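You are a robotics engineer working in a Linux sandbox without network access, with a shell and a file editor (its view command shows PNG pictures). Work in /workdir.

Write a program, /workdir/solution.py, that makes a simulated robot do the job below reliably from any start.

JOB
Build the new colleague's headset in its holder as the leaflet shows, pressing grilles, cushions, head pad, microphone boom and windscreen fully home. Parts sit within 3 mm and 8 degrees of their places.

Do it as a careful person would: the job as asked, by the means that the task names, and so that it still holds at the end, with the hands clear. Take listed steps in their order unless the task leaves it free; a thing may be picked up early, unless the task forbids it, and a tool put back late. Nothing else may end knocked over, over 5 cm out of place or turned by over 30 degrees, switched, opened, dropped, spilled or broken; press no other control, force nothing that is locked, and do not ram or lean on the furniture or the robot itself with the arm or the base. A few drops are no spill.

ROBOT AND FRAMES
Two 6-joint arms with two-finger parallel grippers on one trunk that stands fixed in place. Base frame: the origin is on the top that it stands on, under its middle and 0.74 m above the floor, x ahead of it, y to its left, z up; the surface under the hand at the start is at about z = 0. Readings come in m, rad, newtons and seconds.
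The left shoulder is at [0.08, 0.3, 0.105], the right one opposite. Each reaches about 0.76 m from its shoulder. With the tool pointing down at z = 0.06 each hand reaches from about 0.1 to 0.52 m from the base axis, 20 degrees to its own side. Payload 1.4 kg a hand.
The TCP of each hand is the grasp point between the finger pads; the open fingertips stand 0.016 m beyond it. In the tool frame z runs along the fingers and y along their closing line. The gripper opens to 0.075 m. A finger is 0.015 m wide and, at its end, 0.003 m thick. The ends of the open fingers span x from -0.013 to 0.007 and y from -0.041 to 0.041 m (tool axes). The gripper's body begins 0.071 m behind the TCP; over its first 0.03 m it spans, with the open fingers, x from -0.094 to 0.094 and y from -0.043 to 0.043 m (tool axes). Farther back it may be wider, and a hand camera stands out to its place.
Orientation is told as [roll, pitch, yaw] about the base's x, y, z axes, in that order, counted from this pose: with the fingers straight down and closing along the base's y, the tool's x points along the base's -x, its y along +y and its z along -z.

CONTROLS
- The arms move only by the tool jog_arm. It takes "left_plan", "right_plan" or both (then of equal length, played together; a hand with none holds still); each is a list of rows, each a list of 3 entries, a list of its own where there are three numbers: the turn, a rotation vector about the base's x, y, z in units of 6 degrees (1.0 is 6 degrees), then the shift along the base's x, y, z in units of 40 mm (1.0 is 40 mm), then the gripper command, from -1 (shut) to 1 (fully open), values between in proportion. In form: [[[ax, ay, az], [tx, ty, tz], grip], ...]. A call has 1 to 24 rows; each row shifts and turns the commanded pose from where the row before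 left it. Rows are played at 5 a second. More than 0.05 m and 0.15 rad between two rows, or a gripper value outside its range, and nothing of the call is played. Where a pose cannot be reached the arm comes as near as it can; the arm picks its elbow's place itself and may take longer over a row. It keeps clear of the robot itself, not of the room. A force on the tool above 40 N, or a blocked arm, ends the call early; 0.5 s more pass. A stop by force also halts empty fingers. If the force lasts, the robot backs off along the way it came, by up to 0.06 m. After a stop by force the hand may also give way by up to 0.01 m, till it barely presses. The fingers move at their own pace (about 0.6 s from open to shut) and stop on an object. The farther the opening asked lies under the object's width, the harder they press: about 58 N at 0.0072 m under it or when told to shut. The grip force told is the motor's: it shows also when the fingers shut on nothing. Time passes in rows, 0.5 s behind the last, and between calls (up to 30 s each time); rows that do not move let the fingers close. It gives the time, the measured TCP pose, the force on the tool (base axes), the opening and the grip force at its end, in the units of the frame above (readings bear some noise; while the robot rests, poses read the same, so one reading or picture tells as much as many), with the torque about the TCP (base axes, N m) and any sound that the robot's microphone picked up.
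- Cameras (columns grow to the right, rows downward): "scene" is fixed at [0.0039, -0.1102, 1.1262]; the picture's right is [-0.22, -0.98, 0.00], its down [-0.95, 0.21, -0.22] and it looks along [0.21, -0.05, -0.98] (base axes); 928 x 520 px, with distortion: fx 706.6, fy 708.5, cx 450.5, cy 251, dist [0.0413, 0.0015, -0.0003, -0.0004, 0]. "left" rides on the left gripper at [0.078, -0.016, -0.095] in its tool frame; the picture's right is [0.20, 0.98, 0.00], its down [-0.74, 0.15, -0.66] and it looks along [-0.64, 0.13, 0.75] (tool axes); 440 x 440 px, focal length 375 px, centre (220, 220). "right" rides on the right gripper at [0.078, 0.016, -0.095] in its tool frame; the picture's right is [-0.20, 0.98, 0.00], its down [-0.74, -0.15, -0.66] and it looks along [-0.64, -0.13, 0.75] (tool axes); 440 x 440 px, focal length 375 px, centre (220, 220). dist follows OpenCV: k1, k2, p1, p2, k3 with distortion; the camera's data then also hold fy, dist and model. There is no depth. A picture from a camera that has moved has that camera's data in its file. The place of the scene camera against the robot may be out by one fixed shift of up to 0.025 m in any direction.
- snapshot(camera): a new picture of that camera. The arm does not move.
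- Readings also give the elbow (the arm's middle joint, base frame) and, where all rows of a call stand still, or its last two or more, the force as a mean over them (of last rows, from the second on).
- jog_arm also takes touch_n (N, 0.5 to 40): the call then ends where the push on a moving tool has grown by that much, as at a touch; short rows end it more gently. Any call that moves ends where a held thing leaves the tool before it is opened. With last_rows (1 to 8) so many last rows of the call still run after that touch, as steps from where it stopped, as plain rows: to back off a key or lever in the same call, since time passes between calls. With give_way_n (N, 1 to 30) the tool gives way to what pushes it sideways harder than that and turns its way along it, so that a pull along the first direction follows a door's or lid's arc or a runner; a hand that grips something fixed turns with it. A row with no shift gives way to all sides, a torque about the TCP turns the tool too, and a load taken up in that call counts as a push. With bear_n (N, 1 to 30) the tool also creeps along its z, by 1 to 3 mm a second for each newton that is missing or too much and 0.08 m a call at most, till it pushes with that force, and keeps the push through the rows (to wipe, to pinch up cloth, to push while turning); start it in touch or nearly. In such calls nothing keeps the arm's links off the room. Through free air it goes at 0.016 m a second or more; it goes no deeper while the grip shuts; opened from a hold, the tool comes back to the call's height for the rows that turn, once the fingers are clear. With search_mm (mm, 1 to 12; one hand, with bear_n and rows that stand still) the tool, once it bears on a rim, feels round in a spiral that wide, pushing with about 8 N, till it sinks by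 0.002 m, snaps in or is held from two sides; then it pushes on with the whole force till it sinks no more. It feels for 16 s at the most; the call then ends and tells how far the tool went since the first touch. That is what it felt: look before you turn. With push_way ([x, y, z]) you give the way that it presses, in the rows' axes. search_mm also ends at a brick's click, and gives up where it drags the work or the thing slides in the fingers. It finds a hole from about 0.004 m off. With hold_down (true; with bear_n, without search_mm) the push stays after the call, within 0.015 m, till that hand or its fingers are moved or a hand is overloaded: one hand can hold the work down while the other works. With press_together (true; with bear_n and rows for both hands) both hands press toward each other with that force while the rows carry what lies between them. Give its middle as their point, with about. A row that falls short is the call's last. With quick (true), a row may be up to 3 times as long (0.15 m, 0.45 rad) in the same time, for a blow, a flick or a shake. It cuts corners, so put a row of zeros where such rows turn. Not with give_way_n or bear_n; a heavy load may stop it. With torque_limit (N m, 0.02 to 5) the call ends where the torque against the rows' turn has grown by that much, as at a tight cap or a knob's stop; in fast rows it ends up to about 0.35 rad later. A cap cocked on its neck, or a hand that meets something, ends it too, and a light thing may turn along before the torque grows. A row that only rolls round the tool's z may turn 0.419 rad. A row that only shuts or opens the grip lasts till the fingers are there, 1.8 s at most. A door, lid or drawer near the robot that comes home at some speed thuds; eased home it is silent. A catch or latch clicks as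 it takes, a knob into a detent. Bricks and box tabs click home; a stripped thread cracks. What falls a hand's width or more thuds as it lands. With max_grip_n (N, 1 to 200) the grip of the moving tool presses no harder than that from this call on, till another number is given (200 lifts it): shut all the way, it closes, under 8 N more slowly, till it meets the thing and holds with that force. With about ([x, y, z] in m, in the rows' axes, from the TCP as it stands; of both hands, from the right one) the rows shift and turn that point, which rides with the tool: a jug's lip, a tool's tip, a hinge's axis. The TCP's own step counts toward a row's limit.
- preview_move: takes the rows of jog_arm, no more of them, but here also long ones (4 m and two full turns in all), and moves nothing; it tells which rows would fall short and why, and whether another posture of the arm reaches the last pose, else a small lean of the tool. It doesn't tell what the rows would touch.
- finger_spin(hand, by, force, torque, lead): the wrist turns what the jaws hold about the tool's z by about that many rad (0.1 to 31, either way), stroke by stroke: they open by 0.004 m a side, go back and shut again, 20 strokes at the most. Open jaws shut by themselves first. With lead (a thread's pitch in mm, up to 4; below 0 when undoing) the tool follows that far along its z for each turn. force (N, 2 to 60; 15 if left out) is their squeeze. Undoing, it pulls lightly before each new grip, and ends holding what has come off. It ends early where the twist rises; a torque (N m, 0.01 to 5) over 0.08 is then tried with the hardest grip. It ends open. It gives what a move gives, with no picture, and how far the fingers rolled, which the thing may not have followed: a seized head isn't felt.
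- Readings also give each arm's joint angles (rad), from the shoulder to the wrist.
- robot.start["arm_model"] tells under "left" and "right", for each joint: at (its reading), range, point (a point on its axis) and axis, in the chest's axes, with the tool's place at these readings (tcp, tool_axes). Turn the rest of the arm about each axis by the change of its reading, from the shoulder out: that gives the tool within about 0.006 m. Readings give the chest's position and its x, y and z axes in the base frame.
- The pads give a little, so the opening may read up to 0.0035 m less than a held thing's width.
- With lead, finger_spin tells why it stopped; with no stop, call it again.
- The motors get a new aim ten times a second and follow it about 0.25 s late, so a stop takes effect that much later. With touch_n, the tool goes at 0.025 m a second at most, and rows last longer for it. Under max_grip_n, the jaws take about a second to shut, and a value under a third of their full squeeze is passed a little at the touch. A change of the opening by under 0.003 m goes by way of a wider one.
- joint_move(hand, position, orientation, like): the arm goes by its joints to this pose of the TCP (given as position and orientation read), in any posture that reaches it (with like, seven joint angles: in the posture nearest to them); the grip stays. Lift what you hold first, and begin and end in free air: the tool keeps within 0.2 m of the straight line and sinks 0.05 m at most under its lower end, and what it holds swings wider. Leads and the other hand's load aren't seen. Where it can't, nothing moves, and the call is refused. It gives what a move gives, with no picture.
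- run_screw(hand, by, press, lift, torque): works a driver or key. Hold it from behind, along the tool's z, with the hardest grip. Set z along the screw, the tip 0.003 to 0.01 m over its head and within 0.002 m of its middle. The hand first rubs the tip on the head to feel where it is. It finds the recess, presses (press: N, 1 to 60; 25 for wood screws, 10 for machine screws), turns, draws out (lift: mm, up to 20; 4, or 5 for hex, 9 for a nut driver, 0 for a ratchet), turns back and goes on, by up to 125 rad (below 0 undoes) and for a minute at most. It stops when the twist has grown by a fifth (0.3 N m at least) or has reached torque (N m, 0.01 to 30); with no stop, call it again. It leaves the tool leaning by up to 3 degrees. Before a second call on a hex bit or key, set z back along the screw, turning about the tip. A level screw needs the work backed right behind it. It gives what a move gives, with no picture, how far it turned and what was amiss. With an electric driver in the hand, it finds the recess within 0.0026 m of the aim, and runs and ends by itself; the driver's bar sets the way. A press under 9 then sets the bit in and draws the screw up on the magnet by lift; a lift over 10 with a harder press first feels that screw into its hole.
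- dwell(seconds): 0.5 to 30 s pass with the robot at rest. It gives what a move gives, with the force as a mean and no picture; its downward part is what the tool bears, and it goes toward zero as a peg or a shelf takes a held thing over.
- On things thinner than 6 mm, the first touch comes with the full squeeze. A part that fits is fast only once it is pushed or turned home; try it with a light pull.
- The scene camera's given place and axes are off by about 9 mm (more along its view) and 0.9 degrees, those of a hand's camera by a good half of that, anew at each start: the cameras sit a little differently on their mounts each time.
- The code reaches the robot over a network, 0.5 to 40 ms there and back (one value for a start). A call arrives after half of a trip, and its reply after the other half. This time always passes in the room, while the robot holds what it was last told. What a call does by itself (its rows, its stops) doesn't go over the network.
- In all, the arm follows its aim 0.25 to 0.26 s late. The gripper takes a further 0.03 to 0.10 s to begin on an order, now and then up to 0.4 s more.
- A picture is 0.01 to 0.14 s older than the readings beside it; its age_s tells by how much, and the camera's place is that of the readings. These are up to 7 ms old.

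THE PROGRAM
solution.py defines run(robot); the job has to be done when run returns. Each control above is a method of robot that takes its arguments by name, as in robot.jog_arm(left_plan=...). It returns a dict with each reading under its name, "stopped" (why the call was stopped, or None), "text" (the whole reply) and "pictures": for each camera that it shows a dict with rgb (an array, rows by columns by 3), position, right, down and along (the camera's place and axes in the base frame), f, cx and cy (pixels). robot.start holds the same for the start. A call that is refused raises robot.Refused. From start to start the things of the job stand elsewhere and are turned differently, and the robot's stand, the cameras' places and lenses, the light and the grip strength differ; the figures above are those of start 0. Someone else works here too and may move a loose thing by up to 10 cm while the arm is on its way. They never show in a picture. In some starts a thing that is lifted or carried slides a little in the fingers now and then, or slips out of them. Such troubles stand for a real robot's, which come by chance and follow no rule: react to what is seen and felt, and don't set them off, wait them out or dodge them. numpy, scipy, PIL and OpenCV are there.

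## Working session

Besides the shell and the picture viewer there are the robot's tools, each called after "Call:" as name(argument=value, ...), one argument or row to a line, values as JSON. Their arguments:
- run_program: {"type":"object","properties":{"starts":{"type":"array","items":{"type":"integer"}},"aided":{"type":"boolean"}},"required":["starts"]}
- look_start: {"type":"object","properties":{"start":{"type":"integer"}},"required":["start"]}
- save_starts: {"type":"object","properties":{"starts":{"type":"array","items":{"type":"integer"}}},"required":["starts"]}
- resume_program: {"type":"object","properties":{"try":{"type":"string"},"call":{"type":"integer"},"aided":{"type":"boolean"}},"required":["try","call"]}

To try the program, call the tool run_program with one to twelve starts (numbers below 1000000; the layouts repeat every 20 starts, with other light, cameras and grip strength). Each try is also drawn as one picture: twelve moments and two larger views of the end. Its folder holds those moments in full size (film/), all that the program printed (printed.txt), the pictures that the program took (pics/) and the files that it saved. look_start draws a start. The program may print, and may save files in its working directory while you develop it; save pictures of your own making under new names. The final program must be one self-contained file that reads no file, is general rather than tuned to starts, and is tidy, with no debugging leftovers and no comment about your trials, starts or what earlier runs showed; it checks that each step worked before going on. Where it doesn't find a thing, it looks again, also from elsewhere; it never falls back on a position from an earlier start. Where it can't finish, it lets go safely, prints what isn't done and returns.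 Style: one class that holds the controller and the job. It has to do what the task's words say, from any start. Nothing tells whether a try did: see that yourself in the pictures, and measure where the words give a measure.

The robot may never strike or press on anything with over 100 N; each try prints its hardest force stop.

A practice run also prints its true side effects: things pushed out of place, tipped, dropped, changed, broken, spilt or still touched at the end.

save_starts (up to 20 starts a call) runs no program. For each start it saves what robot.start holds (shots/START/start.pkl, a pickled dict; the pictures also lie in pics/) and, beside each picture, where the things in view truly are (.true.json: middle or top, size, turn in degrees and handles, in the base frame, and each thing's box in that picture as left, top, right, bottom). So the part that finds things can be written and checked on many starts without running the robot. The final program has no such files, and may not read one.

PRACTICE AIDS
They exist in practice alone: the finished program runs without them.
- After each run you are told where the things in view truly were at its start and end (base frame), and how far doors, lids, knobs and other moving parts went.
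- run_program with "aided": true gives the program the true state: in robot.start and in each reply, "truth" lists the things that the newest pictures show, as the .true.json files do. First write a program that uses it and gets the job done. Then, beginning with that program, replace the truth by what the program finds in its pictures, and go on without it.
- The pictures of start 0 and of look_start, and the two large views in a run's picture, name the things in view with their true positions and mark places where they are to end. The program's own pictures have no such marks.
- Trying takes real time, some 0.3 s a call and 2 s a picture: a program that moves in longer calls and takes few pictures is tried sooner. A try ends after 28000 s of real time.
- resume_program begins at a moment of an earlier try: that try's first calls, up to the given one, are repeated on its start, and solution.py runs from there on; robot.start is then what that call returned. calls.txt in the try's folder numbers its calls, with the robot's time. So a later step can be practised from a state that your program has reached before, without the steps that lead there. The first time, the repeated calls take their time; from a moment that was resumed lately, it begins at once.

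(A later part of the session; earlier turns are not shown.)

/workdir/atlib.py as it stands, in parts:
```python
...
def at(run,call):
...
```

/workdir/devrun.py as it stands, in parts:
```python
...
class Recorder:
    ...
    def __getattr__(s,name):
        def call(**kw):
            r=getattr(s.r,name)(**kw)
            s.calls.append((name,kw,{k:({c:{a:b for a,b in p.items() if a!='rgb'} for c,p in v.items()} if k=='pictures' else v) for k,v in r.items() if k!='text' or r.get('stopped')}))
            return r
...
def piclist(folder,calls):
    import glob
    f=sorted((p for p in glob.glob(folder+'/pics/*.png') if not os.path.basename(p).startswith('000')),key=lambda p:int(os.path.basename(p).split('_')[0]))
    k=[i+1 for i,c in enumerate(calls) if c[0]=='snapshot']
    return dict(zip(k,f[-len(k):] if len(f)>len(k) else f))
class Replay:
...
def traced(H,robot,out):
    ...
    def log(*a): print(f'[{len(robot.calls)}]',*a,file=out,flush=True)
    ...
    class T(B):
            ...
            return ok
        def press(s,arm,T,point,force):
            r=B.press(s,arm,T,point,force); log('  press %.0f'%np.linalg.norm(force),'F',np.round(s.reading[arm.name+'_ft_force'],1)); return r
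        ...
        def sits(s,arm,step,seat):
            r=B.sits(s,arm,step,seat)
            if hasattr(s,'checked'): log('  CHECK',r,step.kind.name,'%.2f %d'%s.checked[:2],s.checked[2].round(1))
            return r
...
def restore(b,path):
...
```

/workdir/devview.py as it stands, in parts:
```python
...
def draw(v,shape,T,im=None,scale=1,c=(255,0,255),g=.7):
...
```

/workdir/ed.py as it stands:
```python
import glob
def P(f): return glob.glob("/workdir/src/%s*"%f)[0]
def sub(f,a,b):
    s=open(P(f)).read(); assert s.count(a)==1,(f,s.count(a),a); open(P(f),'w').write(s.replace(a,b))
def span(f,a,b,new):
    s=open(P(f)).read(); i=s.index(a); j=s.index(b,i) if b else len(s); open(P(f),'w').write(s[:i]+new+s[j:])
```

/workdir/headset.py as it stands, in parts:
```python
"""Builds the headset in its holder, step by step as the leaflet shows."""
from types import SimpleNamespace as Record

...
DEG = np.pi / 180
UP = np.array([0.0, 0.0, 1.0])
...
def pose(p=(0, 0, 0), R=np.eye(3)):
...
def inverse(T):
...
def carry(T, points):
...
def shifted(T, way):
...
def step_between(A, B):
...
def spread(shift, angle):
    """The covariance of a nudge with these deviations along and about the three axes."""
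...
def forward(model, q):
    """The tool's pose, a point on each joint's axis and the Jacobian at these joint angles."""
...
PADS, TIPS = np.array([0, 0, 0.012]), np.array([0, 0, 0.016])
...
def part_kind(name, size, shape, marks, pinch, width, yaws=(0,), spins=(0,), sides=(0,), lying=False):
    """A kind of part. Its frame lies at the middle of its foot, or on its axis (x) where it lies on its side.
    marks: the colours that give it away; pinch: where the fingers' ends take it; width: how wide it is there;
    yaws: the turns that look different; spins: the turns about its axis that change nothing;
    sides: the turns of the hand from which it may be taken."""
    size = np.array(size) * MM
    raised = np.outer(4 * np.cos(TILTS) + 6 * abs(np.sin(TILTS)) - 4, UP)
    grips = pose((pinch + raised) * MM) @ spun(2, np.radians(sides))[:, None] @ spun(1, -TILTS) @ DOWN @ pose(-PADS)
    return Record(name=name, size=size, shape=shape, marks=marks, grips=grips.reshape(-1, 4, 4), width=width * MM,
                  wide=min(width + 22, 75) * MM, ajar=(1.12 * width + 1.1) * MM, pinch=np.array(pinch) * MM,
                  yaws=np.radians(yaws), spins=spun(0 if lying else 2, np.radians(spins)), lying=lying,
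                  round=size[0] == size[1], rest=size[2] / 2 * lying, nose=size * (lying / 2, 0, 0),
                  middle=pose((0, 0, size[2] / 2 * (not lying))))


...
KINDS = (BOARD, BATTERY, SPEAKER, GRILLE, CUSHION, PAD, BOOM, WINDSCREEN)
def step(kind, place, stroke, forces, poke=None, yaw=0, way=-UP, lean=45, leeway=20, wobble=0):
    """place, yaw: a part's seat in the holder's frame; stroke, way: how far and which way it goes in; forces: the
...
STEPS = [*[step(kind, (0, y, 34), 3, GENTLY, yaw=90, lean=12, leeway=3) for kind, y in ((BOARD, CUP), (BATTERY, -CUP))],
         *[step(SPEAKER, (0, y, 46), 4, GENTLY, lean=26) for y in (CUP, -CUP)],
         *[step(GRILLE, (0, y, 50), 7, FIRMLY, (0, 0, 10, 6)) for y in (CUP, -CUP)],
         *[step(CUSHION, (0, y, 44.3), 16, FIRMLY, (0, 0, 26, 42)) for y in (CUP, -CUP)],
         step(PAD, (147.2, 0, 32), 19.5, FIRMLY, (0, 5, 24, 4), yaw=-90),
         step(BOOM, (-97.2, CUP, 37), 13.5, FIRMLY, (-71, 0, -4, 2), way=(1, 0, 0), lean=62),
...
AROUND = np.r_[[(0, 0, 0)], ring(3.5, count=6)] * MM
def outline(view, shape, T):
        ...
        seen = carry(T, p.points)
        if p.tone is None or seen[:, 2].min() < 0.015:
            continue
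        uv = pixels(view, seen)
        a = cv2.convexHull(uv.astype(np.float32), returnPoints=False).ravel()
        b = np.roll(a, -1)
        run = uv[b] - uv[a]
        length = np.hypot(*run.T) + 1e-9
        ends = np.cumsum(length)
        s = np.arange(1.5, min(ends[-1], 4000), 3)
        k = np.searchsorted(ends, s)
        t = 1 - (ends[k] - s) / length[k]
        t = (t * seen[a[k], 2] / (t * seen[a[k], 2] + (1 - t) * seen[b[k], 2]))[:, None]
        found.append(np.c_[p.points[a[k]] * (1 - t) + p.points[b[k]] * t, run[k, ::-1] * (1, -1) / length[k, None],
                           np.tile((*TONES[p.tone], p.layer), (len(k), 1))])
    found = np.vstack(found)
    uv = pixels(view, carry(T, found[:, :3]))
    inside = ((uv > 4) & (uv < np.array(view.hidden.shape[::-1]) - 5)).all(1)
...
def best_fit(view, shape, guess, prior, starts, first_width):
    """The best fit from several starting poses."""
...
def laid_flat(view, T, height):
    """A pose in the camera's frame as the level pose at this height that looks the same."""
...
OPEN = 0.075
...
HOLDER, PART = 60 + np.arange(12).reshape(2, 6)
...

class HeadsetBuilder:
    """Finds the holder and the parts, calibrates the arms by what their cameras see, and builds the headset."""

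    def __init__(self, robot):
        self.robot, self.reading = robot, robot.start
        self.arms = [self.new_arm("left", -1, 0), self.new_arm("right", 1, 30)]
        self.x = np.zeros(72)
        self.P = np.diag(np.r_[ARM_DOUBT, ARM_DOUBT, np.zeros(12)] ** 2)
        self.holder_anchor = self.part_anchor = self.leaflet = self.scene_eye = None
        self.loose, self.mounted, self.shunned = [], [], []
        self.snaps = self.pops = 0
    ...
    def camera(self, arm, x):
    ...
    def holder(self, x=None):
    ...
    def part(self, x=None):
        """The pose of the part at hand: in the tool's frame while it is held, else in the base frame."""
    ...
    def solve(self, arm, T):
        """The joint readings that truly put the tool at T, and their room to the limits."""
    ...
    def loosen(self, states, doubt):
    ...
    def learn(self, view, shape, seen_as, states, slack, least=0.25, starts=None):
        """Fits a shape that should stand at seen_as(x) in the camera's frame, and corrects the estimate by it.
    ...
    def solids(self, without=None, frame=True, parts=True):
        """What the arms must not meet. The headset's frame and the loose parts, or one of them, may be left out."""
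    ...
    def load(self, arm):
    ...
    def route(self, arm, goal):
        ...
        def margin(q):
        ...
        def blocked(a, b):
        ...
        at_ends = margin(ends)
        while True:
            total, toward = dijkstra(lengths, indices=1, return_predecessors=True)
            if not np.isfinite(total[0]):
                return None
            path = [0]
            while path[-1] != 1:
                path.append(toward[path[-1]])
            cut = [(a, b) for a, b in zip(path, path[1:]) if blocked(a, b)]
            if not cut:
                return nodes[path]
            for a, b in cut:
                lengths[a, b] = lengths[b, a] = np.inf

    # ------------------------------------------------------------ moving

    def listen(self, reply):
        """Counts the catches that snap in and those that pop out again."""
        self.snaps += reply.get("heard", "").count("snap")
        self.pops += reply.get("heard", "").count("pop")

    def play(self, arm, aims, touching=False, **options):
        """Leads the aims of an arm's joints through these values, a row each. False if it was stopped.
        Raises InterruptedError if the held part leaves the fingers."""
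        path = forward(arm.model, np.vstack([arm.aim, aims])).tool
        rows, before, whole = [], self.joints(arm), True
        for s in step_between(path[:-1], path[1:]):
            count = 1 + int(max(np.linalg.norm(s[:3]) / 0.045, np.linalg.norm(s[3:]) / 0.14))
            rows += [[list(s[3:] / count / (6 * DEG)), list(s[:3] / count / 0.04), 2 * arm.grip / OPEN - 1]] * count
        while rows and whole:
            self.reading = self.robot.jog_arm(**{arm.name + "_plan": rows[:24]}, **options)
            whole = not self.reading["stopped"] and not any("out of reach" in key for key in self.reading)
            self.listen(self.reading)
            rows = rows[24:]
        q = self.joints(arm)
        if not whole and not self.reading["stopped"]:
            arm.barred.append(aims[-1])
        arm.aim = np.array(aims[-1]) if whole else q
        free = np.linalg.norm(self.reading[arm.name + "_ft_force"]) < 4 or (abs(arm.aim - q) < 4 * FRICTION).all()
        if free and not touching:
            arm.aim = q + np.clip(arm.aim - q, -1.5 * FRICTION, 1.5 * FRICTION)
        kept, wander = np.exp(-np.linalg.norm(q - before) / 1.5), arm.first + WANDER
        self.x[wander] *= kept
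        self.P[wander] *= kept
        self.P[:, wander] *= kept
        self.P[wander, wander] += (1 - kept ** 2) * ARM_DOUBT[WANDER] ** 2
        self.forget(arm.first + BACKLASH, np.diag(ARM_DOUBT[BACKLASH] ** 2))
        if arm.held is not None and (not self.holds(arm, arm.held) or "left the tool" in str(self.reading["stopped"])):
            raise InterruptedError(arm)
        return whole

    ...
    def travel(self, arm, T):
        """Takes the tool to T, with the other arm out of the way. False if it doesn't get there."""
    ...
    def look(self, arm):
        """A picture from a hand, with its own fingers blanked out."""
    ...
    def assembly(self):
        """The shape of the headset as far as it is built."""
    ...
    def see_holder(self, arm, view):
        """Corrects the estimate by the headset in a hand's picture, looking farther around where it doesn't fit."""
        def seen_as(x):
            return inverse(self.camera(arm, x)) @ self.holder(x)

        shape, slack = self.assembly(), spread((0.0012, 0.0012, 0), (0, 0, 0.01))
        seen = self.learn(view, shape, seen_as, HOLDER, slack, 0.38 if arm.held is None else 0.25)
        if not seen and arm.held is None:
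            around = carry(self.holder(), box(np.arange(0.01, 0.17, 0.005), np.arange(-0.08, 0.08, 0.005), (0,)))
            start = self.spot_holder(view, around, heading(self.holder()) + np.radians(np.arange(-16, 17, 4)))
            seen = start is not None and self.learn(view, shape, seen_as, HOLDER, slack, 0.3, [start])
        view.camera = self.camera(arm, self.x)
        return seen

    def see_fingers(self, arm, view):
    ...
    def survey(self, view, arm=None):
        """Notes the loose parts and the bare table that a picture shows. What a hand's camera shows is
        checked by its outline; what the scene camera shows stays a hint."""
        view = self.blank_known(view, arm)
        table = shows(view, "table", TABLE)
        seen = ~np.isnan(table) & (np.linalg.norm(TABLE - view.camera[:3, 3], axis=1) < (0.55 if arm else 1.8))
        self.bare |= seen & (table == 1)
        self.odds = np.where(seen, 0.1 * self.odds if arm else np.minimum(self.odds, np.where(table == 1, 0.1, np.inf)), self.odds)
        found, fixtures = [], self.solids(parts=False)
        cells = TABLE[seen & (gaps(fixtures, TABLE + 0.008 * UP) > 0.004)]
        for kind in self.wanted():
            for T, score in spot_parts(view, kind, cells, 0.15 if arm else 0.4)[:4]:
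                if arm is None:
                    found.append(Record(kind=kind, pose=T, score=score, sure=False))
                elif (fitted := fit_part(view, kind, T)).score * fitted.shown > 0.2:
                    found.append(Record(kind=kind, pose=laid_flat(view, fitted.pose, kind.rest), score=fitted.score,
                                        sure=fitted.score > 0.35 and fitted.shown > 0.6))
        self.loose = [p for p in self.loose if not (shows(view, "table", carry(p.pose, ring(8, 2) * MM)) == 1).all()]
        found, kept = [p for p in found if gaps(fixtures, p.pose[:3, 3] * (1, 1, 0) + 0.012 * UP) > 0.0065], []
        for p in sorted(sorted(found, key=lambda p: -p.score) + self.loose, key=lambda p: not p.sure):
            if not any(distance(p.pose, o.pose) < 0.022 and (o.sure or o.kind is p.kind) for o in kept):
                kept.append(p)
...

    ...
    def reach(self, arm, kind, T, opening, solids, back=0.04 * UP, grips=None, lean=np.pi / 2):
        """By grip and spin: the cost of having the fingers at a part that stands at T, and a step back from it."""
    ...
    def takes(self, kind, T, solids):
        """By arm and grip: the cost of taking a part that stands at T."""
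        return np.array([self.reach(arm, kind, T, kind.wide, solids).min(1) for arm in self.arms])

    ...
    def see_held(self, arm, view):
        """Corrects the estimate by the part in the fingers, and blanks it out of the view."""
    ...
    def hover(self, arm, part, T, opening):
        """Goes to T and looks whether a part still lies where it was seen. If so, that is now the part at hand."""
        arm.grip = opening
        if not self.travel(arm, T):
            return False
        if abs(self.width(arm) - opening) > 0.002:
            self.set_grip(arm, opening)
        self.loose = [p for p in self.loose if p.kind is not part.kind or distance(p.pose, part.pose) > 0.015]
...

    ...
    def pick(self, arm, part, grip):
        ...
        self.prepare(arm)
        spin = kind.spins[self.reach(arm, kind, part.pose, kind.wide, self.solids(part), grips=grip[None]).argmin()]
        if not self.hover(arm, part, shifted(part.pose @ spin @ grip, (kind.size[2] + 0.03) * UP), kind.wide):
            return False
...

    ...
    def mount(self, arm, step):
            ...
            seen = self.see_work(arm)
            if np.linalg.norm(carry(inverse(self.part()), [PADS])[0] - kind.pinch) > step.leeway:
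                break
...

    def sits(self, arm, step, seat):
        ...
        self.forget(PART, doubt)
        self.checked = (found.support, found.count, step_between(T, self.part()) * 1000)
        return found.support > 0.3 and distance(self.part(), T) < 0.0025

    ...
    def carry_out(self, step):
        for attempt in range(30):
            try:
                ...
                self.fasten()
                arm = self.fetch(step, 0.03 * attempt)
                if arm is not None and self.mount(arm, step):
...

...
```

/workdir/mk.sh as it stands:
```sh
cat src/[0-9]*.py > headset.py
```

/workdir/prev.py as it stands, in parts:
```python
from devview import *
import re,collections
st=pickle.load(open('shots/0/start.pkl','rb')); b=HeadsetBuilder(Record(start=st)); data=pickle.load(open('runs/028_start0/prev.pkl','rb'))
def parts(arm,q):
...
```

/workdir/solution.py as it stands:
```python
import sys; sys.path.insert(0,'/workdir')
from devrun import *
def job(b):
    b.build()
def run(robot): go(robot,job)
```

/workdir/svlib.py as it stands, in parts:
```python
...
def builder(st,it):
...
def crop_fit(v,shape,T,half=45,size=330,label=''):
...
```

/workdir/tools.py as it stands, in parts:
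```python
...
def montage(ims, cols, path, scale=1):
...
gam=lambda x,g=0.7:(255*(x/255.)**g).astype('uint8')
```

```bash
cd /workdir && python3 prev.py && python3 - <<'E'
import pickle
d=pickle.load(open('/workdir/runs/028_start0/prev.pkl','rb')); print(len(d)); 
for x in d[:400:90]: print(x[0],x[1].shape,x[2][:700]); print()
E
```

```text
Counter({"the arm would meet the robot's body": 449, 'ok': 373, 'the arm would meet the other arm': 78})
apart 78 [-22.  11.  24.  28.]
own b0-2 4 [ 7. 12. 16. 16.]
own b1-2 3 [1. 3. 7. 8.]
own b2-2 1 [24. 24. 24. 24.]
own b4-2 2 [12. 17. 21. 23.]
own b5-2 1 [4. 4. 4. 4.]
own b6-2 23 [-28. -18.  -8.  -3.]
own b6-3 29 [-22. -14.  -3.  32.]
own b6-4 7 [-19. -15. -11. -11.]
own f-2 128 [-25.  -6.  15.  39.]
trunk b0 high 6 [-42. -34. -26. -20.]
trunk b0 low 14 [-47. -19. -12.   3.]
trunk b1 high 11 [-50. -39. -28. -20.]
trunk b1 low 13 [-45. -25. -11.  -8.]
trunk b6 high 7 [-57. -51. -23. -15.]
trunk b6 low 16 [-52. -37. -20.  15.]
trunk b9 high 3 [-55. -49. -37. -35.]
trunk f high 1 [-26. -26. -26. -26.]
trunk f low 37 [-31. -15.  -5.  29.]
trunk l10 high 30 [-76. -41. -23. -11.]
trunk l11 high 42 [-75. -45. -15.  -5.]
trunk l12 high 28 [-64. -45. -26.  -2.]
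trunk l7 high 7 [17. 26. 34. 40.]
trunk l8 high 16 [-15.  19.  33.  48.]
trunk l9 high 20 [-66. -49.  -2.  10.]
ok mins [array([-74., -57., -35.]), array([-21.,  -9.,  -1.]), array([-3., 15., 29.])]
900
left (25, 6) left hand would fall short: row 20, 21, 22, 23 (row 20: the arm would meet the robot's body; short by 0.007 m and 0.052 rad; no clear posture reaches the last pose from here)

left (25, 6) left hand would fall short: row 18, 19, 20, 21, 22, 23, 24 (row 18: the arm would meet the robot's body; short by 0.012 m and 0.035 rad; no clear posture reaches the last pose from here; it does with the tool turned by [-0.244, 0.401, -0.227] rad about the base axes)

left (25, 6) left hand would fall short: row 16, 17, 18, 19, 20, 21, 22, 23, 24 (row 16: the arm would meet the robot's body; short by 0.008 m and 0.017 rad; no clear posture reaches the last pose from here)

left (25, 6) left hand would fall short: row 19, 20, 21, 22, 23, 24 (row 19: the arm would meet the robot's body; short by 0.011 m and 0.035 rad; no clear posture reaches the last pose from here; it does with the tool turned by [0.0, 0.454, -0.279] rad about the base axes)

left (25, 6) every row is in reach
```

```bash
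cd /workdir && cat > t.py <<'E'
from devrun import *
from devview import *
import glob
st=pickle.load(open('shots/0/start.pkl','rb'))
for f in sorted(glob.glob('runs/034_*/s[01]_*.state')):
    b=HeadsetBuilder(Record(start=st)); restore(b,f); arm=[a for a in b.arms if a.held][0]
    G=inverse(b.part()); p=carry(G,[PADS,TIPS])*1000
    print(f[9:-6],arm.held.name[:5],'pads',p[0].round(1),'tips',p[1].round(1),'tilt %.0f'%np.degrees(np.arcsin(G[0,2])))
E
python3 t.py
```

```text
start12/s0_55 radio pads [-4.1  0.1 10.1] tips [-4.1  0.1  6.1] tilt 0
start13/s0_35 radio pads [ 1.5 -0.1 10.3] tips [ 2.1 -0.1  6.3] tilt 9
start13/s0_61 radio pads [-2.8  0.2  9.9] tips [-2.2  0.2  5.9] tilt 9
start13/s1_122 batte pads [-2.4  0.1  9.7] tips [-2.4  0.1  5.7] tilt -0
start13/s1_95 batte pads [ 1.3 -0.1  9. ] tips [ 1.3 -0.1  5. ] tilt 0
start19/s0_72 radio pads [-3.   0.   8.8] tips [-2.5  0.   4.8] tilt 7
start19/s1_111 batte pads [1.7 0.1 9.8] tips [1.8 0.1 5.8] tilt 1
start19/s1_134 batte pads [-0.6 -0.  10.5] tips [-0.6 -0.   6.5] tilt 0
start25/s0_70 radio pads [ 1.  -0.  11.9] tips [ 1.1 -0.   7.9] tilt 1
start25/s0_99 radio pads [-1.8 -0.  10.1] tips [-2.4 -0.   6.2] tilt -8
start25/s1_137 batte pads [3.2 0.1 9.4] tips [3.7 0.1 5.5] tilt 8
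start25/s1_163 batte pads [ 3.   0.  11.1] tips [3.6 0.  7.1] tilt 8
start25/s1_193 batte pads [ 3.  -0.   9.6] tips [ 3.6 -0.   5.6] tilt 8
start25/s1_215 batte pads [-0.1 -0.  11.8] tips [-0.6 -0.   7.9] tilt -8
start29/s0_31 radio pads [-4.6  0.   9.4] tips [-4.7  0.   5.4] tilt -1
start29/s1_120 batte pads [-2.   0.1 10.6] tips [-2.5  0.1  6.6] tilt -8
start29/s1_95 batte pads [ 1.4 -0.  10.5] tips [ 2.  -0.   6.5] tilt 8
start4/s0_64 radio pads [-2.2  0.  10. ] tips [-2.2  0.   6. ] tilt -0
start4/s1_127 batte pads [-2.   0.1  9.3] tips [-2.   0.1  5.3] tilt -0
start7/s0_37 radio pads [ 4.  -0.1 10.5] tips [ 4.1 -0.1  6.5] tilt 1
start7/s0_68 radio pads [-0.3  0.   9.1] tips [-0.3  0.   5.1] tilt -0
start7/s1_149 batte pads [ 2.2  0.  11.1] tips [2.2 0.  7.1] tilt -0
start7/s1_209 batte pads [-4.1 -0.  10. ] tips [-3.4 -0.   6.1] tilt 9
start8/s0_30 radio pads [-2.6  0.  10.8] tips [-2.6  0.   6.8] tilt 0
start8/s1_70 batte pads [ 2.4 -0.   9.6] tips [ 2.4 -0.   5.6] tilt 0
start8/s1_93 batte pads [-0.2 -0.  10.3] tips [-0.2 -0.   6.3] tilt -0
```

```bash
cd /workdir && cp -r src src_ctx7 && cp headset.py headset034.py && python3 - <<'E'
from ed import *
sub('7','''            if np.linalg.norm(carry(inverse(self.part()), [PADS])[0] - kind.pinch) > step.leeway:''',
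'''            if np.linalg.norm(carry(kind.spins @ inverse(self.part()), [PADS]) - kind.pinch, axis=2).min() > step.leeway:''')
sub('6','''self.reach(arm, kind, T, kind.wide, solids).min(1) for arm''','''self.reach(arm, kind, T, kind.wide, solids, kind.hover).min(1) for arm''')
sub('6','''self.solids(part), grips=grip[None]).argmin()]
        if not self.hover(arm, part, shifted(part.pose @ spin @ grip, (kind.size[2] + 0.03) * UP), kind.wide):''',
'''self.solids(part), kind.hover, grip[None]).argmin()]
        if not self.hover(arm, part, shifted(part.pose @ spin @ grip, kind.hover), kind.wide):''')
sub('2','''                  middle=pose((0, 0, size[2] / 2 * (not lying))))''','''                  middle=pose((0, 0, size[2] / 2 * (not lying))), hover=(size[2] + 0.03) * UP)''')
sub('1','''from types import''','''import re
from types import''')
sub('4','''            cut = [(a, b) for a, b in zip(path, path[1:]) if blocked(a, b)]
            if not cut:
                return nodes[path]
''','''            legs = list(zip(path, path[1:]))
            cut = [leg for leg in legs if blocked(*leg)] or [legs[i] for i in self.refused_leg(arm, nodes[path])]
            if not cut:
                return nodes[path]
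''')
sub('4','''    # ------------------------------------------------------------ moving
''','''    def refused_leg(self, arm, postures):
        """Asks the robot whether it can go through these postures. Lists the first leg that it can't, if any."""
        count = max(24 // (len(postures) - 1), 1)
        q = np.vstack([np.linspace(a, b, count + 1)[1:] for a, b in zip(postures, postures[1:])])[:24]
        tools = forward(arm.model, np.vstack([arm.aim, q])).tool
        reply = self.robot.preview_move(**{arm.name + "_plan": [row(s, arm.grip) for s in step_between(tools[:-1], tools[1:])]})
        return [(int(number) - 1) // count for number in re.findall(r"fall short: row (\\d+)", reply["text"])]

    # ------------------------------------------------------------ moving
''')
sub('4','''            rows += [[list(s[3:] / count / (6 * DEG)), list(s[:3] / count / 0.04), 2 * arm.grip / OPEN - 1]] * count''','''            rows += [row(s / count, arm.grip)] * count''')
sub('4','''

class HeadsetBuilder:''','''

def row(step, opening):
    """A row of a plan, in the robot's units."""
    return [list(step[3:] / (6 * DEG)), list(step[:3] / 0.04), 2 * opening / OPEN - 1]


class HeadsetBuilder:''')
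E
grep -n "def route" -A36 src/4_control.py | tail -18; cat dt2.py; cat dt3.py; python3 - <<'E'
import pickle
st,c=pickle.load(open('/workdir/runs/028_start0/calls.pkl','rb')) if __import__('os').path.exists('/workdir/runs/028_start0/calls.pkl') else (None,[])
print([ (n,list(r.keys())) for n,k,r in c[:2]])
E
./tr.sh 034_start4 470 495 | cut -c1-120
```

```text
207-
208-        at_ends = margin(ends)
209-        while True:
210-            total, toward = dijkstra(lengths, indices=1, return_predecessors=True)
211-            if not np.isfinite(total[0]):
212-                return None
213-            path = [0]
214-            while path[-1] != 1:
215-                path.append(toward[path[-1]])
216-            legs = list(zip(path, path[1:]))
217-            cut = [leg for leg in legs if blocked(*leg)] or [legs[i] for i in self.refused_leg(arm, nodes[path])]
218-            if not cut:
219-                return nodes[path]
220-            for a, b in cut:
221-                lengths[a, b] = lengths[b, a] = np.inf
222-
223-    def refused_leg(self, arm, postures):
224-        """Asks the robot whether it can go through these postures. Lists the first leg that it can't, if any."""
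"""python3 dt2.py CODE OUT RUN...: runs survey on stored views."""
import sys,importlib.util,time
spec=importlib.util.spec_from_file_location('headset',sys.argv[1]); H=importlib.util.module_from_spec(spec); sys.modules['headset']=H; spec.loader.exec_module(H)
from svlib import *
from feas import NAMES
def truths(n):
    tr={}
    for c in ('scene','left','right'):
        for t in json.load(open(f'shots/{n%20}/pics/000_{c}.true.json'))['things']:
            if t['name'] in NAMES: tr[tuple(t['centre'])]=NAMES[t['name']].name
    return tr
out=[]; t0=time.process_time()
for run in sys.argv[3:]:
    st,items=load(run); tr=truths(int(run.split('start')[1]))
    for i,it in enumerate(items):
        if len(items)>60 and i>25 and i%3: continue
        b,v,arm=builder(st,it); b.survey(v,arm)
        known=[(k,np.array(c[:2])) for c,k in tr.items()]+[(a[0],a[1][:2,3]) for j in items for a in j['after'] if a[2] and a[3]>.5 and abs(j['call']-it['call'])<40]
        for p in b.loose:
            true=any(k==p.kind.name and np.linalg.norm(c-p.pose[:2,3])<.03 for k,c in known)
            out.append(dict(run=run,i=i,call=it['call'],scene=arm is None,kind=p.kind.name,true=true,sure=bool(p.sure),score=p.score,pose=p.pose))
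pickle.dump(out,open(sys.argv[2],'wb')); print(time.process_time()-t0)
import pickle,collections,sys
for f in sys.argv[1:]:
    o=pickle.load(open(f,'rb')); print(f)
    for k in sorted({r['kind'] for r in o}):
        c=collections.Counter((r['scene'],r['sure'],r['true']) for r in o if r['kind']==k)
        print('  %-16s sure T/F %3d/%-3d handhint %3d/%-3d scenehint %3d/%-3d'%(k,c[0,1,1],c[0,1,0],c[0,0,1],c[0,0,0],c[1,0,1],c[1,0,0]))
[('jog_arm', ['stopped', 't', 'left_position', 'left_orientation', 'left_ft_force', 'left_wrist_torque', 'left_gripper_width', 'left_gripper_force', 'left_joint angles', 'left_elbow', 'right_position', 'right_orientation', 'right_ft_force', 'right_wrist_torque', 'right_gripper_width', 'right_gripper_force', 'right_joint angles', 'right_elbow', "left joints allow a turn about the tool's z of", 'chest position', 'chest axes', 'pictures']), ('jog_arm', ['stopped', 't', 'left_position', 'left_orientation', 'left_ft_force', 'left_wrist_torque', 'left_gripper_width', 'left_gripper_force', 'left_joint angles', 'left_elbow', 'right_position', 'right_orientation', 'right_ft_force', 'right_wrist_torque', 'right_gripper_width', 'right_gripper_force', 'right_joint angles', 'right_elbow', "right joints allow a turn about the tool's z of", 'chest position', 'chest axes', 'pictures'])]
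[470] press 2 F [ 0.3 -0.1 7.4]
[471] FEEL True shift -0.3 tip now 0.8 F [0.3, -0.1, 7.4] mount [-0. -0. 0.]
[473] learn see_part ok sup 0.45 n 111 surp 1 [-0.3 0.7 0.7 -0.4 -3.6 3.3]
[475] learn see_part ok sup 0.46 n 113 surp 0 [-0.2 0. 0.1 -0.1 -0.9 0.5]
[478] < pick True
[478] > mount right windscreen
[483] learn see_holder NO sup 0.23 n 120 surp 4 [-4.5 1.9 1.9 -0.6 -8.4 -6.7]
[483] work False [-36.2 -2.6 -3.2 -14.7 4. -2.4] w 20.6
[486] learn see_holder NO sup 0.28 n 116 surp 5 [ -4.1 2. 2.4 1. -10.5 -4.3]
[486] work False [-32.1 2.4 4.3 23. 3.7 8.4] w 20.6
[489] learn see_holder NO sup 0.26 n 121 surp 4 [ -4.1 0.6 0.7 4.5 -14.2 -0.7]
[489] work False [-32.1 -1.2 -1.5 -9.1 1.1 6. ] w 20.6
[492] learn see_holder NO sup 0.18 n 119 surp 4 [-4.4 1.7 1.7 -0.8 -6.9 -7.2]
[492] work False [-33.2 -0.2 1.6 2.6 1.6 1. ] w 20.6
[494] < mount False
[494] > put_down right
```

```bash
cd /workdir && python3 - <<'E'
from ed import *
span('4','''        at_ends = margin(ends)
        while True:''','''    def refused_leg''','''        at_ends, refusals = margin(ends), 0
        while refusals < 4:
            total, toward = dijkstra(lengths, indices=1, return_predecessors=True)
            if not np.isfinite(total[0]):
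                break
            path = [0]
            while path[-1] != 1:
                path.append(toward[path[-1]])
            legs = list(zip(path, path[1:]))
            cut = [leg for leg in legs if blocked(*leg)]
            if not cut:
                cut, refusals = [legs[i] for i in self.refused_leg(arm, nodes[path])], refusals + 1
            if not cut:
                return nodes[path]
            for a, b in cut:
                lengths[a, b] = lengths[b, a] = np.inf

''')
sub('6','''        if not self.travel(arm, T):
            return False
        if abs(self.width''','''        if not self.travel(arm, T):
            arm.barred.append(self.solve(arm, T)[0])
            return False
        if abs(self.width''')
s=open('devrun.py').read()
s=s.replace("if k!='text' or r.get('stopped')}","if k!='text' or r.get('stopped') or name=='preview_move'}")
s=s.replace("        def press(s,arm,T,point,force):","        def refused_leg(s,arm,p):\n            r=B.refused_leg(s,arm,p)\n            if r: log('  REFUSED',r,len(p),robot.calls[-1][2]['text'][-150:].replace(chr(10),' '))\n            return r\n        def press(s,arm,T,point,force):")
open('devrun.py','w').write(s)
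E
python3 mkstate.py 034_start4 482 >/dev/null && cat > t.py <<'E'
from atlib import *
b=at('034_start4',482); arm=b.arms[1]
v=b.look(arm); b.see_held(arm,v)
T=inverse(b.camera(arm,b.x))@b.holder()
a=draw(v,b.assembly(),T,scale=2)
f=best_fit(v,b.assembly(),T,spread(0.004,0.02),shifted(T,AROUND),7); print(f.support,f.count,step_between(T,f.pose)*1000)
c=draw(v,b.assembly(),f.pose,scale=2)
if os.path.exists('v/a.png'): os.remove('v/a.png')
cv2.imwrite('v/a.png',np.hstack([a,c])[:560])
E
python3 t.py
```

```text
0.4003741368908328 124 [ -1.554   2.618   1.941  -8.362 -14.392  13.659]
```

View /workdir/v/a.png

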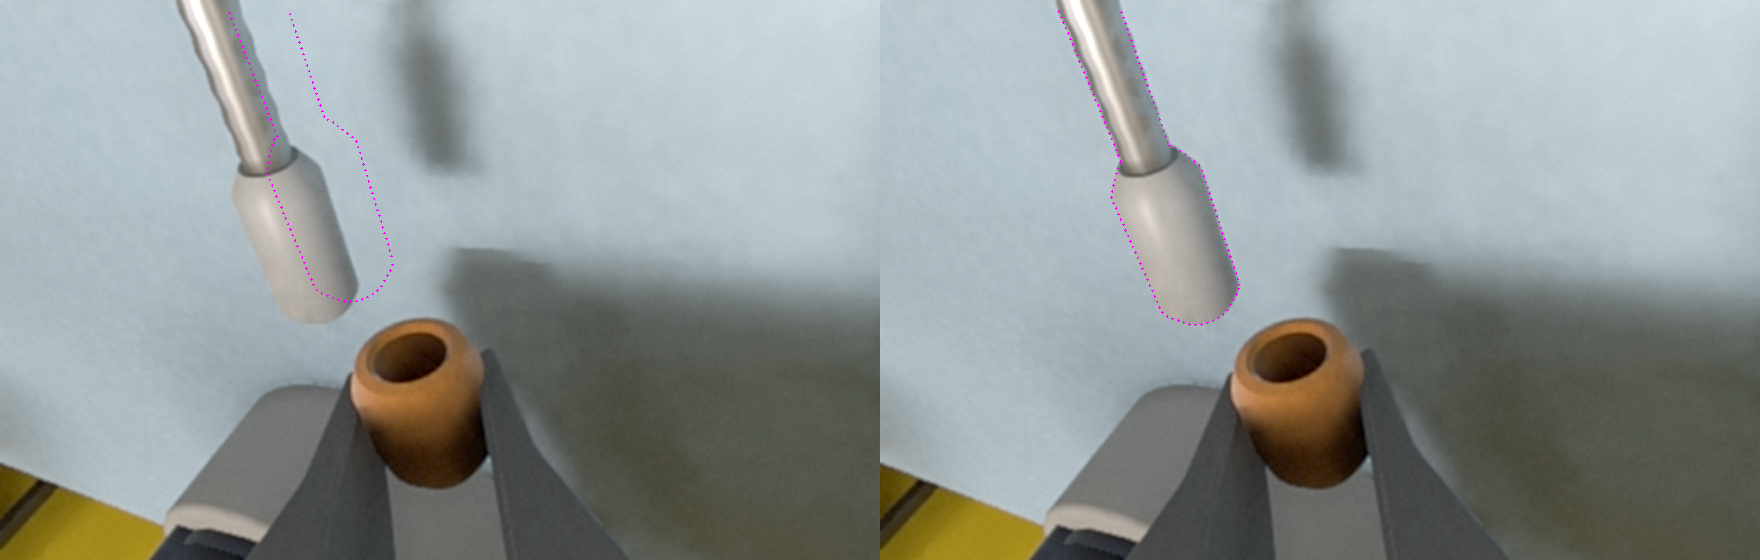

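```bash
cd /workdir && python3 - <<'E'
from ed import *
sub('5','''            seen = start is not None and self.learn(view, shape, seen_as, HOLDER, slack, 0.3, [start])
''','''            seen = start is not None and self.learn(view, shape, seen_as, HOLDER, slack, 0.3, [start])
        elif not seen:
            self.loosen(HOLDER, spread((0.002, 0.002, 0.001), (0, 0, 0.02)))
''')
sub('3','''        ends = np.cumsum(length)
        s = np.arange(1.5, min(ends[-1], 4000), 3)''','''        ends = np.cumsum(length)
        s = np.arange(1.5, min(ends[-1], 4000) * (ends[-1] > 10), 3)''')
sub('5','''sure=fitted.score > 0.35 and fitted.shown > 0.6))''','''sure=fitted.score > (0.25 if score > 0.9 else 0.35) and fitted.shown > 0.6))''')
sub('7','''        for attempt in range(30):''','''        for attempt in range(50):''')
sub('7','''0.03 * attempt''','''0.02 * attempt''')
E
sh mk.sh; ls runs/*/surveys.pkl 2>/dev/null | tr '\n' ' '; cat svlib.py | head -20
```

```text
runs/031_start10/surveys.pkl runs/031_start12/surveys.pkl runs/031_start16/surveys.pkl runs/031_start25/surveys.pkl runs/031_start29/surveys.pkl runs/031_start3/surveys.pkl runs/031_start7/surveys.pkl runs/033_start10/surveys.pkl runs/033_start12/surveys.pkl runs/033_start15/surveys.pkl runs/033_start16/surveys.pkl runs/033_start29/surveys.pkl runs/033_start8/surveys.pkl from devview import *
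import headset as H
def load(run):
    return pickle.load(open(f'runs/{run}/surveys.pkl','rb'))
def builder(st,it):
    b=H.HeadsetBuilder(H.Record(start=st)); b.reading={**st,**it['reading']}; b.x[:len(it['x'])]=it['x']; b.holder_anchor=it['holder']; b.leaflet=it['leaflet']; b.mounted=H.STEPS[:it['mounted']]
    v=H.Record(**{**vars(it['view']),'rgb':it['view'].rgb.astype(np.float32)})
    return b,v,{'left':b.arms[0],'right':b.arms[1],None:None}[it['arm']]
def crop_fit(v,shape,T,half=45,size=330,label=''):
    e=outline(v,shape,T); uv=pixels(v,carry(T,e.points)); c=pixels(v,carry(T,np.vstack([p.points for p in shape])).mean(0)); k=size/(2*half)
    M=np.array([[k,0,size/2-k*c[0]],[0,k,size/2-k*c[1]]]); im=cv2.warpAffine(gam(v.rgb.astype(np.uint8)[...,::-1].copy()),M,(size,size),flags=cv2.INTER_CUBIC)
    if len(uv):
        off,w=nearest_edges(v,uv,e,1.2)
        for p,o,ww in zip(uv@M[:,:2].T+M[:,2],off,w): cv2.circle(im,(int(p[0]),int(p[1])),1,(0,255,0) if ww*np.exp(-.5*(o/.8)**2)>.4 else (0,0,255),-1)
    im=im[::-1,::-1].copy(); cv2.putText(im,label,(3,14),0,.5,(0,255,255),1); return im
```

```bash
cd /workdir && R="031_start10 031_start12 031_start25 031_start3 031_start7 033_start15 033_start16 033_start29 033_start8"; (OMP_NUM_THREADS=1 python3 dt2.py headset034.py /tmp/o34.pkl $R & OMP_NUM_THREADS=1 python3 dt2.py headset.py /tmp/o35.pkl $R; wait); python3 dt3.py /tmp/o34.pkl /tmp/o35.pkl
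```

```text
284.25014704700004
297.775801767
/tmp/o34.pkl
  battery          sure T/F  40/0   handhint  13/1   scenehint   9/4  
  cushion          sure T/F  25/0   handhint   7/1   scenehint  44/61 
  grille           sure T/F  22/0   handhint   2/2   scenehint  28/36 
  head pad         sure T/F  16/0   handhint   1/0   scenehint  28/16 
  microphone boom  sure T/F   4/0   handhint   4/6   scenehint  23/96 
  radio board      sure T/F  59/0   handhint   0/0   scenehint   9/23 
  speaker          sure T/F  35/0   handhint   5/0   scenehint  21/17 
  windscreen       sure T/F  19/1   handhint   0/11  scenehint  31/52 
/tmp/o35.pkl
  battery          sure T/F  52/0   handhint   1/1   scenehint   9/4  
  cushion          sure T/F  25/0   handhint   7/1   scenehint  44/61 
  grille           sure T/F  22/0   handhint   3/0   scenehint  28/36 
  head pad         sure T/F  17/0   handhint   0/0   scenehint  28/16 
  microphone boom  sure T/F   4/0   handhint   4/6   scenehint  23/96 
  radio board      sure T/F  59/0   handhint   0/0   scenehint   9/23 
  speaker          sure T/F  35/0   handhint   5/0   scenehint  21/17 
  windscreen       sure T/F  19/4   handhint   0/8   scenehint  31/52 
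```

```bash
cd /workdir && cat > t.py <<'E'
from svlib import *
import os
o=pickle.load(open('/tmp/o35.pkl','rb')); ims=[]
for r in o:
    if r['sure'] and not r['true']:
        st,items=load(r['run']); b,v,arm=builder(st,items[r['i']]); k=[k for k in KINDS if k.name==r['kind']][0]
        print(r['run'],r['call'],r['score'],r['pose'][:3,3]); ims.append(crop_fit(v,k.shape,inverse(v.camera)@r['pose'],70))
if os.path.exists('v/a.png'): os.remove('v/a.png')
montage(ims,4,'v/a.png')
E
python3 t.py
```

```text
031_start25 141 0.25758301304314346 [0.757 0.304 0.011]
031_start25 232 0.26095577440183665 [0.758 0.303 0.011]
031_start25 286 0.2629780945764913 [0.759 0.303 0.011]
031_start3 546 0.4635489735458745 [ 0.603 -0.271  0.011]
```

View /workdir/v/a.png

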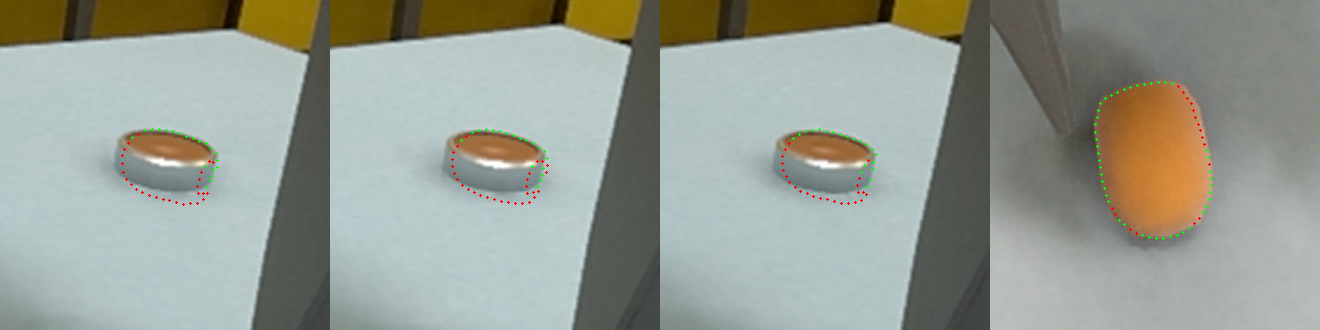

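```bash
cd /workdir && python3 - <<'E'
from ed import *
sub('5','''                    found.append(Record(kind=kind, pose=laid_flat(view, fitted.pose, kind.rest), score=fitted.score,
                                        sure=fitted.score > (0.25 if score > 0.9 else 0.35) and fitted.shown > 0.6))''',
'''                    least = 0.25 if score > 0.9 and kind is STEPS[len(self.mounted)].kind else 0.35
                    found.append(Record(kind=kind, pose=laid_flat(view, fitted.pose, kind.rest), score=fitted.score,
                                        sure=fitted.score > least and fitted.shown > 0.6))''')
sub('7','''        self.checked = (found.support, found.count, step_between(T, self.part()) * 1000)
''','')
s=open('devrun.py').read()
s=s.replace("""            if hasattr(s,'checked'): log('  CHECK',r,step.kind.name,'%.2f %d'%s.checked[:2],s.checked[2].round(1))""",
"""            log('  CHECK',r,step.kind.name,'%.2f'%max(f.support for f,a in last['all'][-7:]),(H.step_between(s.holder()@seat,s.part())[:3]*1000).round(1))""")
open('devrun.py','w').write(s)
E
sh mk.sh; cp headset.py solution.py; cp headset.py headset035.py
```

```text
(no output)
```

Call:
run_program(
  starts=[29,19],
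)

```text
start 29: the program ran to its end; ended at 2411 s after 1345 calls; force stops 0; side effects: none; picture: runs/035_start29/film.png
truly, at the start (base frame, m): radio board middle [0.394, 0.318, 0.006], turned -1.0 degrees; headset battery middle [0.036, 0.097, 0.006], turned 94.0 degrees; speaker middle [0.44, 0.486, 0.006], turned -149.0 degrees; speaker middle [0.246, -0.111, 0.006], turned 146.0 degrees; speaker grille middle [0.622, 0.554, 0.005], turned -89.0 degrees; ear cushion middle [0.552, 0.162, 0.013], turned 119.0 degrees; speaker grille middle [0.298, -0.226, 0.005], turned 33.0 degrees; ear cushion middle [0.144, 0.059, 0.013], turned 180.0 degrees; head pad middle [0.167, 0.213, 0.012], turned -159.0 degrees; microphone boom middle [0.578, 0.388, 0.006], turned -63.0 degrees; foam windscreen middle [0.188, -0.06, 0.011], turned -6.0 degrees; leaflet middle [0.558, -0.063, 0.133], turned -135.0 degrees; headset frame middle [0.378, 0.117, 0.041], turned -135.0 degrees
truly, at the end (base frame, m): ear cushion middle [0.235, 0.043, 0.034], turned 59.0 degrees; ear cushion middle [0.297, 0.115, 0.064], turned 147.0 degrees; head pad middle [0.379, -0.016, 0.046], turned -131.0 degrees; microphone boom middle [0.224, 0.187, 0.031], turned -129.0 degrees; foam windscreen middle [0.188, -0.06, 0.011], turned -6.0 degrees
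Stopped: no microphone boom was found within reach. Not mounted: microphone boom, windscreen

start 19: the program ran to its end; ended at 2406 s after 2169 calls; force stops 0; side effects: headset board on the floor; picture: runs/035_start19/film.png
truly, at the start (base frame, m): radio board middle [0.146, 0.231, 0.006], turned -84.0 degrees; headset battery middle [0.268, -0.46, 0.006], turned 116.0 degrees; speaker middle [0.27, 0.141, 0.006], turned 167.0 degrees; speaker middle [0.498, -0.605, 0.006], turned 105.0 degrees; speaker grille middle [0.061, -0.16, 0.005], turned -114.0 degrees; ear cushion middle [0.237, -0.023, 0.013], turned 179.0 degrees; speaker grille middle [0.226, -0.599, 0.005], turned -33.0 degrees; ear cushion middle [0.124, -0.503, 0.013], turned 43.0 degrees; head pad middle [0.267, -0.392, 0.012], turned 7.0 degrees; microphone boom middle [0.388, 0.092, 0.006], turned -3.0 degrees; foam windscreen middle [0.357, -0.466, 0.011], turned 1.0 degrees; headset frame middle [0.284, -0.2, 0.041], turned -90.0 degrees
truly, at the end (base frame, m): headset battery middle [0.319, -0.579, 0.014], turned -92.0 degrees; speaker middle [0.367, -0.593, 0.006], turned -159.0 degrees; speaker middle [0.129, -0.005, 0.006], turned 169.0 degrees; speaker grille middle [0.061, -0.16, 0.005], turned -114.0 degrees; ear cushion middle [0.237, -0.023, 0.013], turned 179.0 degrees; speaker grille middle [0.226, -0.599, 0.005], turned -33.0 degrees; ear cushion middle [0.124, -0.503, 0.013], turned 43.0 degrees; head pad middle [0.267, -0.392, 0.012], turned 7.0 degrees; microphone boom middle [0.388, 0.092, 0.006], turned -3.0 degrees; foam windscreen middle [0.357, -0.466, 0.011], turned 1.0 degrees; headset frame middle [0.268, -0.62, 0.011], turned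 89.0 degrees
Stopped: the speaker doesn't get into its place. Not mounted: speaker, grille, grille, cushion, cushion, head pad, microphone boom, windscreen
```

View /workdir/runs/035_start19/film.png

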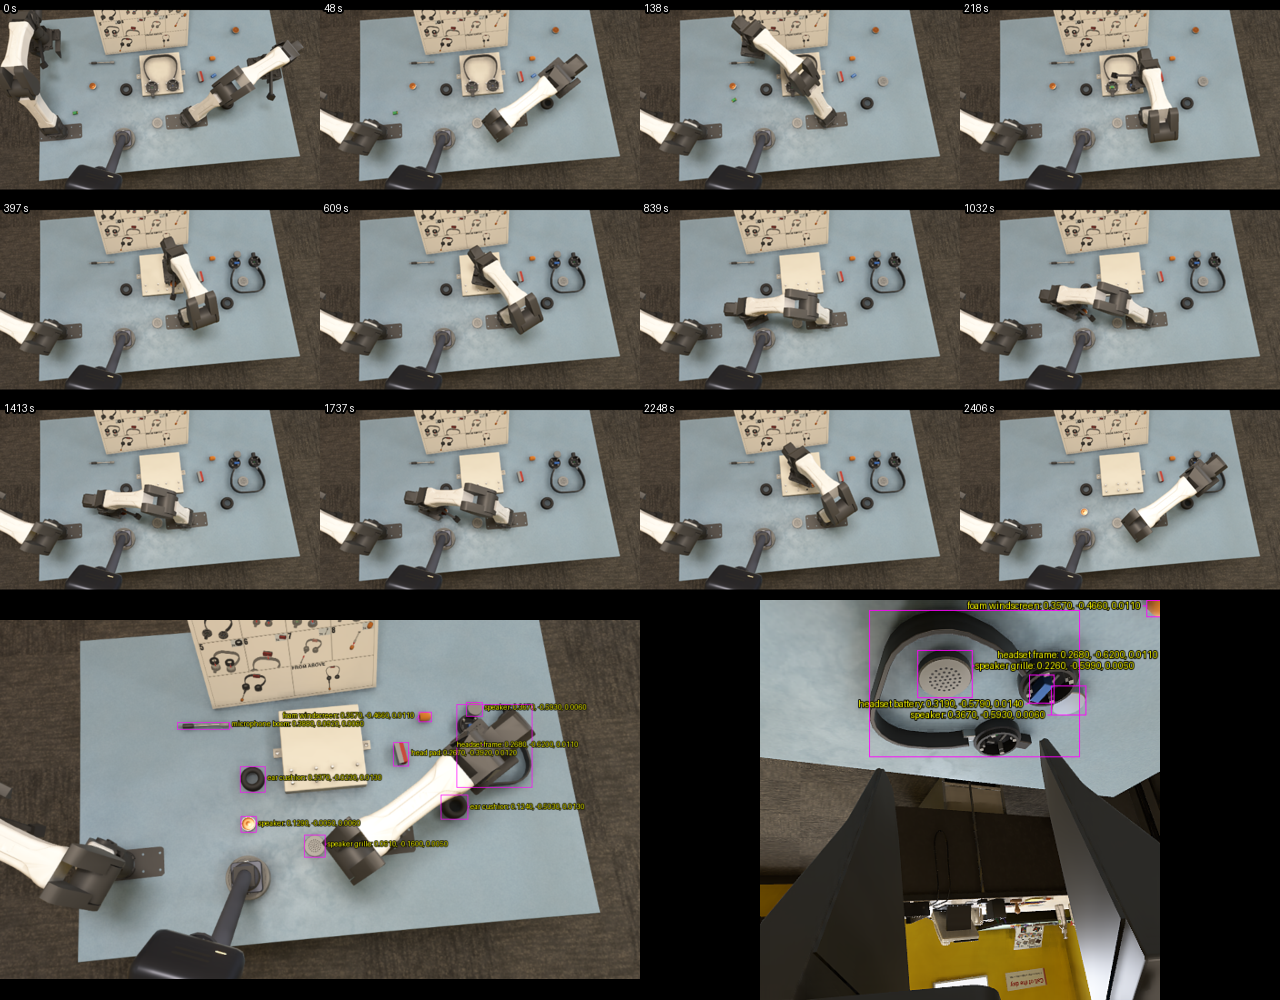

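```bash
cd /workdir; ls runs/035_start19 | head; head -12 runs/035_start19/calls.txt | cut -c1-250; ls runs/035_start19/pics | head -8; ls runs/035_start19/film
```

```text
calls.txt
film
film.png
pics
printed.txt
solution.py
1 4.0 s jog_arm
2 8.1 s jog_arm
3 8.2 s snapshot
4 9.0 s preview_move
5 14.2 s jog_arm
6 14.2 s snapshot
7 15.6 s preview_move
8 21.0 s jog_arm
9 21.0 s snapshot
10 22.6 s preview_move
11 27.9 s jog_arm
12 31.2 s jog_arm
000_left.json
000_left.png
000_right.json
000_right.png
000_scene.json
000_scene.png
004_scene.json
004_scene.png
00_0s.png
01_48s.png
02_138s.png
03_218s.png
04_397s.png
05_609s.png
06_839s.png
07_1032s.png
08_1413s.png
09_1737s.png
10_2248s.png
11_2406s.png
```

```bash
cd /workdir && cat > rawpics.py <<'E'
"""python3 rawpics.py RUN half t0 t1 [every]: hand pictures of a run without calls.pkl between these robot times."""
import sys,glob,os
from tools import *
f='runs/'+sys.argv[1]; h=int(sys.argv[2]); t0,t1=map(float,sys.argv[3:5]); ev=int(sys.argv[5]) if len(sys.argv)>5 else 1
L=[l.split() for l in open(f+'/calls.txt')]; S=[(int(l[0]),float(l[1])) for l in L if l[3]=='snapshot']
P=sorted((p for p in glob.glob(f+'/pics/*.png') if not os.path.basename(p).startswith('000')),key=lambda p:int(os.path.basename(p).split('_')[0]))
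print(len(S),len(P)); ims=[]
for (k,t),p in zip(S,P):
    if t0<=t<=t1:
        im=gam(cv2.imread(p))
        if 'scene' not in p: im=im[::-1,::-1]; y=min(245,440-h); im=im[y-h:y+h,220-h:220+h]
        im=cv2.resize(im,(300,300),interpolation=cv2.INTER_CUBIC); cv2.putText(im,'%d %.0fs'%(k,t),(3,14),0,.5,(0,255,0),1); ims.append(im)
ims=ims[::ev][:20]
if os.path.exists('v/a.png'): os.remove('v/a.png')
montage(ims,min(5,len(ims)),'v/a.png')
E
python3 rawpics.py 035_start19 170 212 300
```

```text
635 635
```

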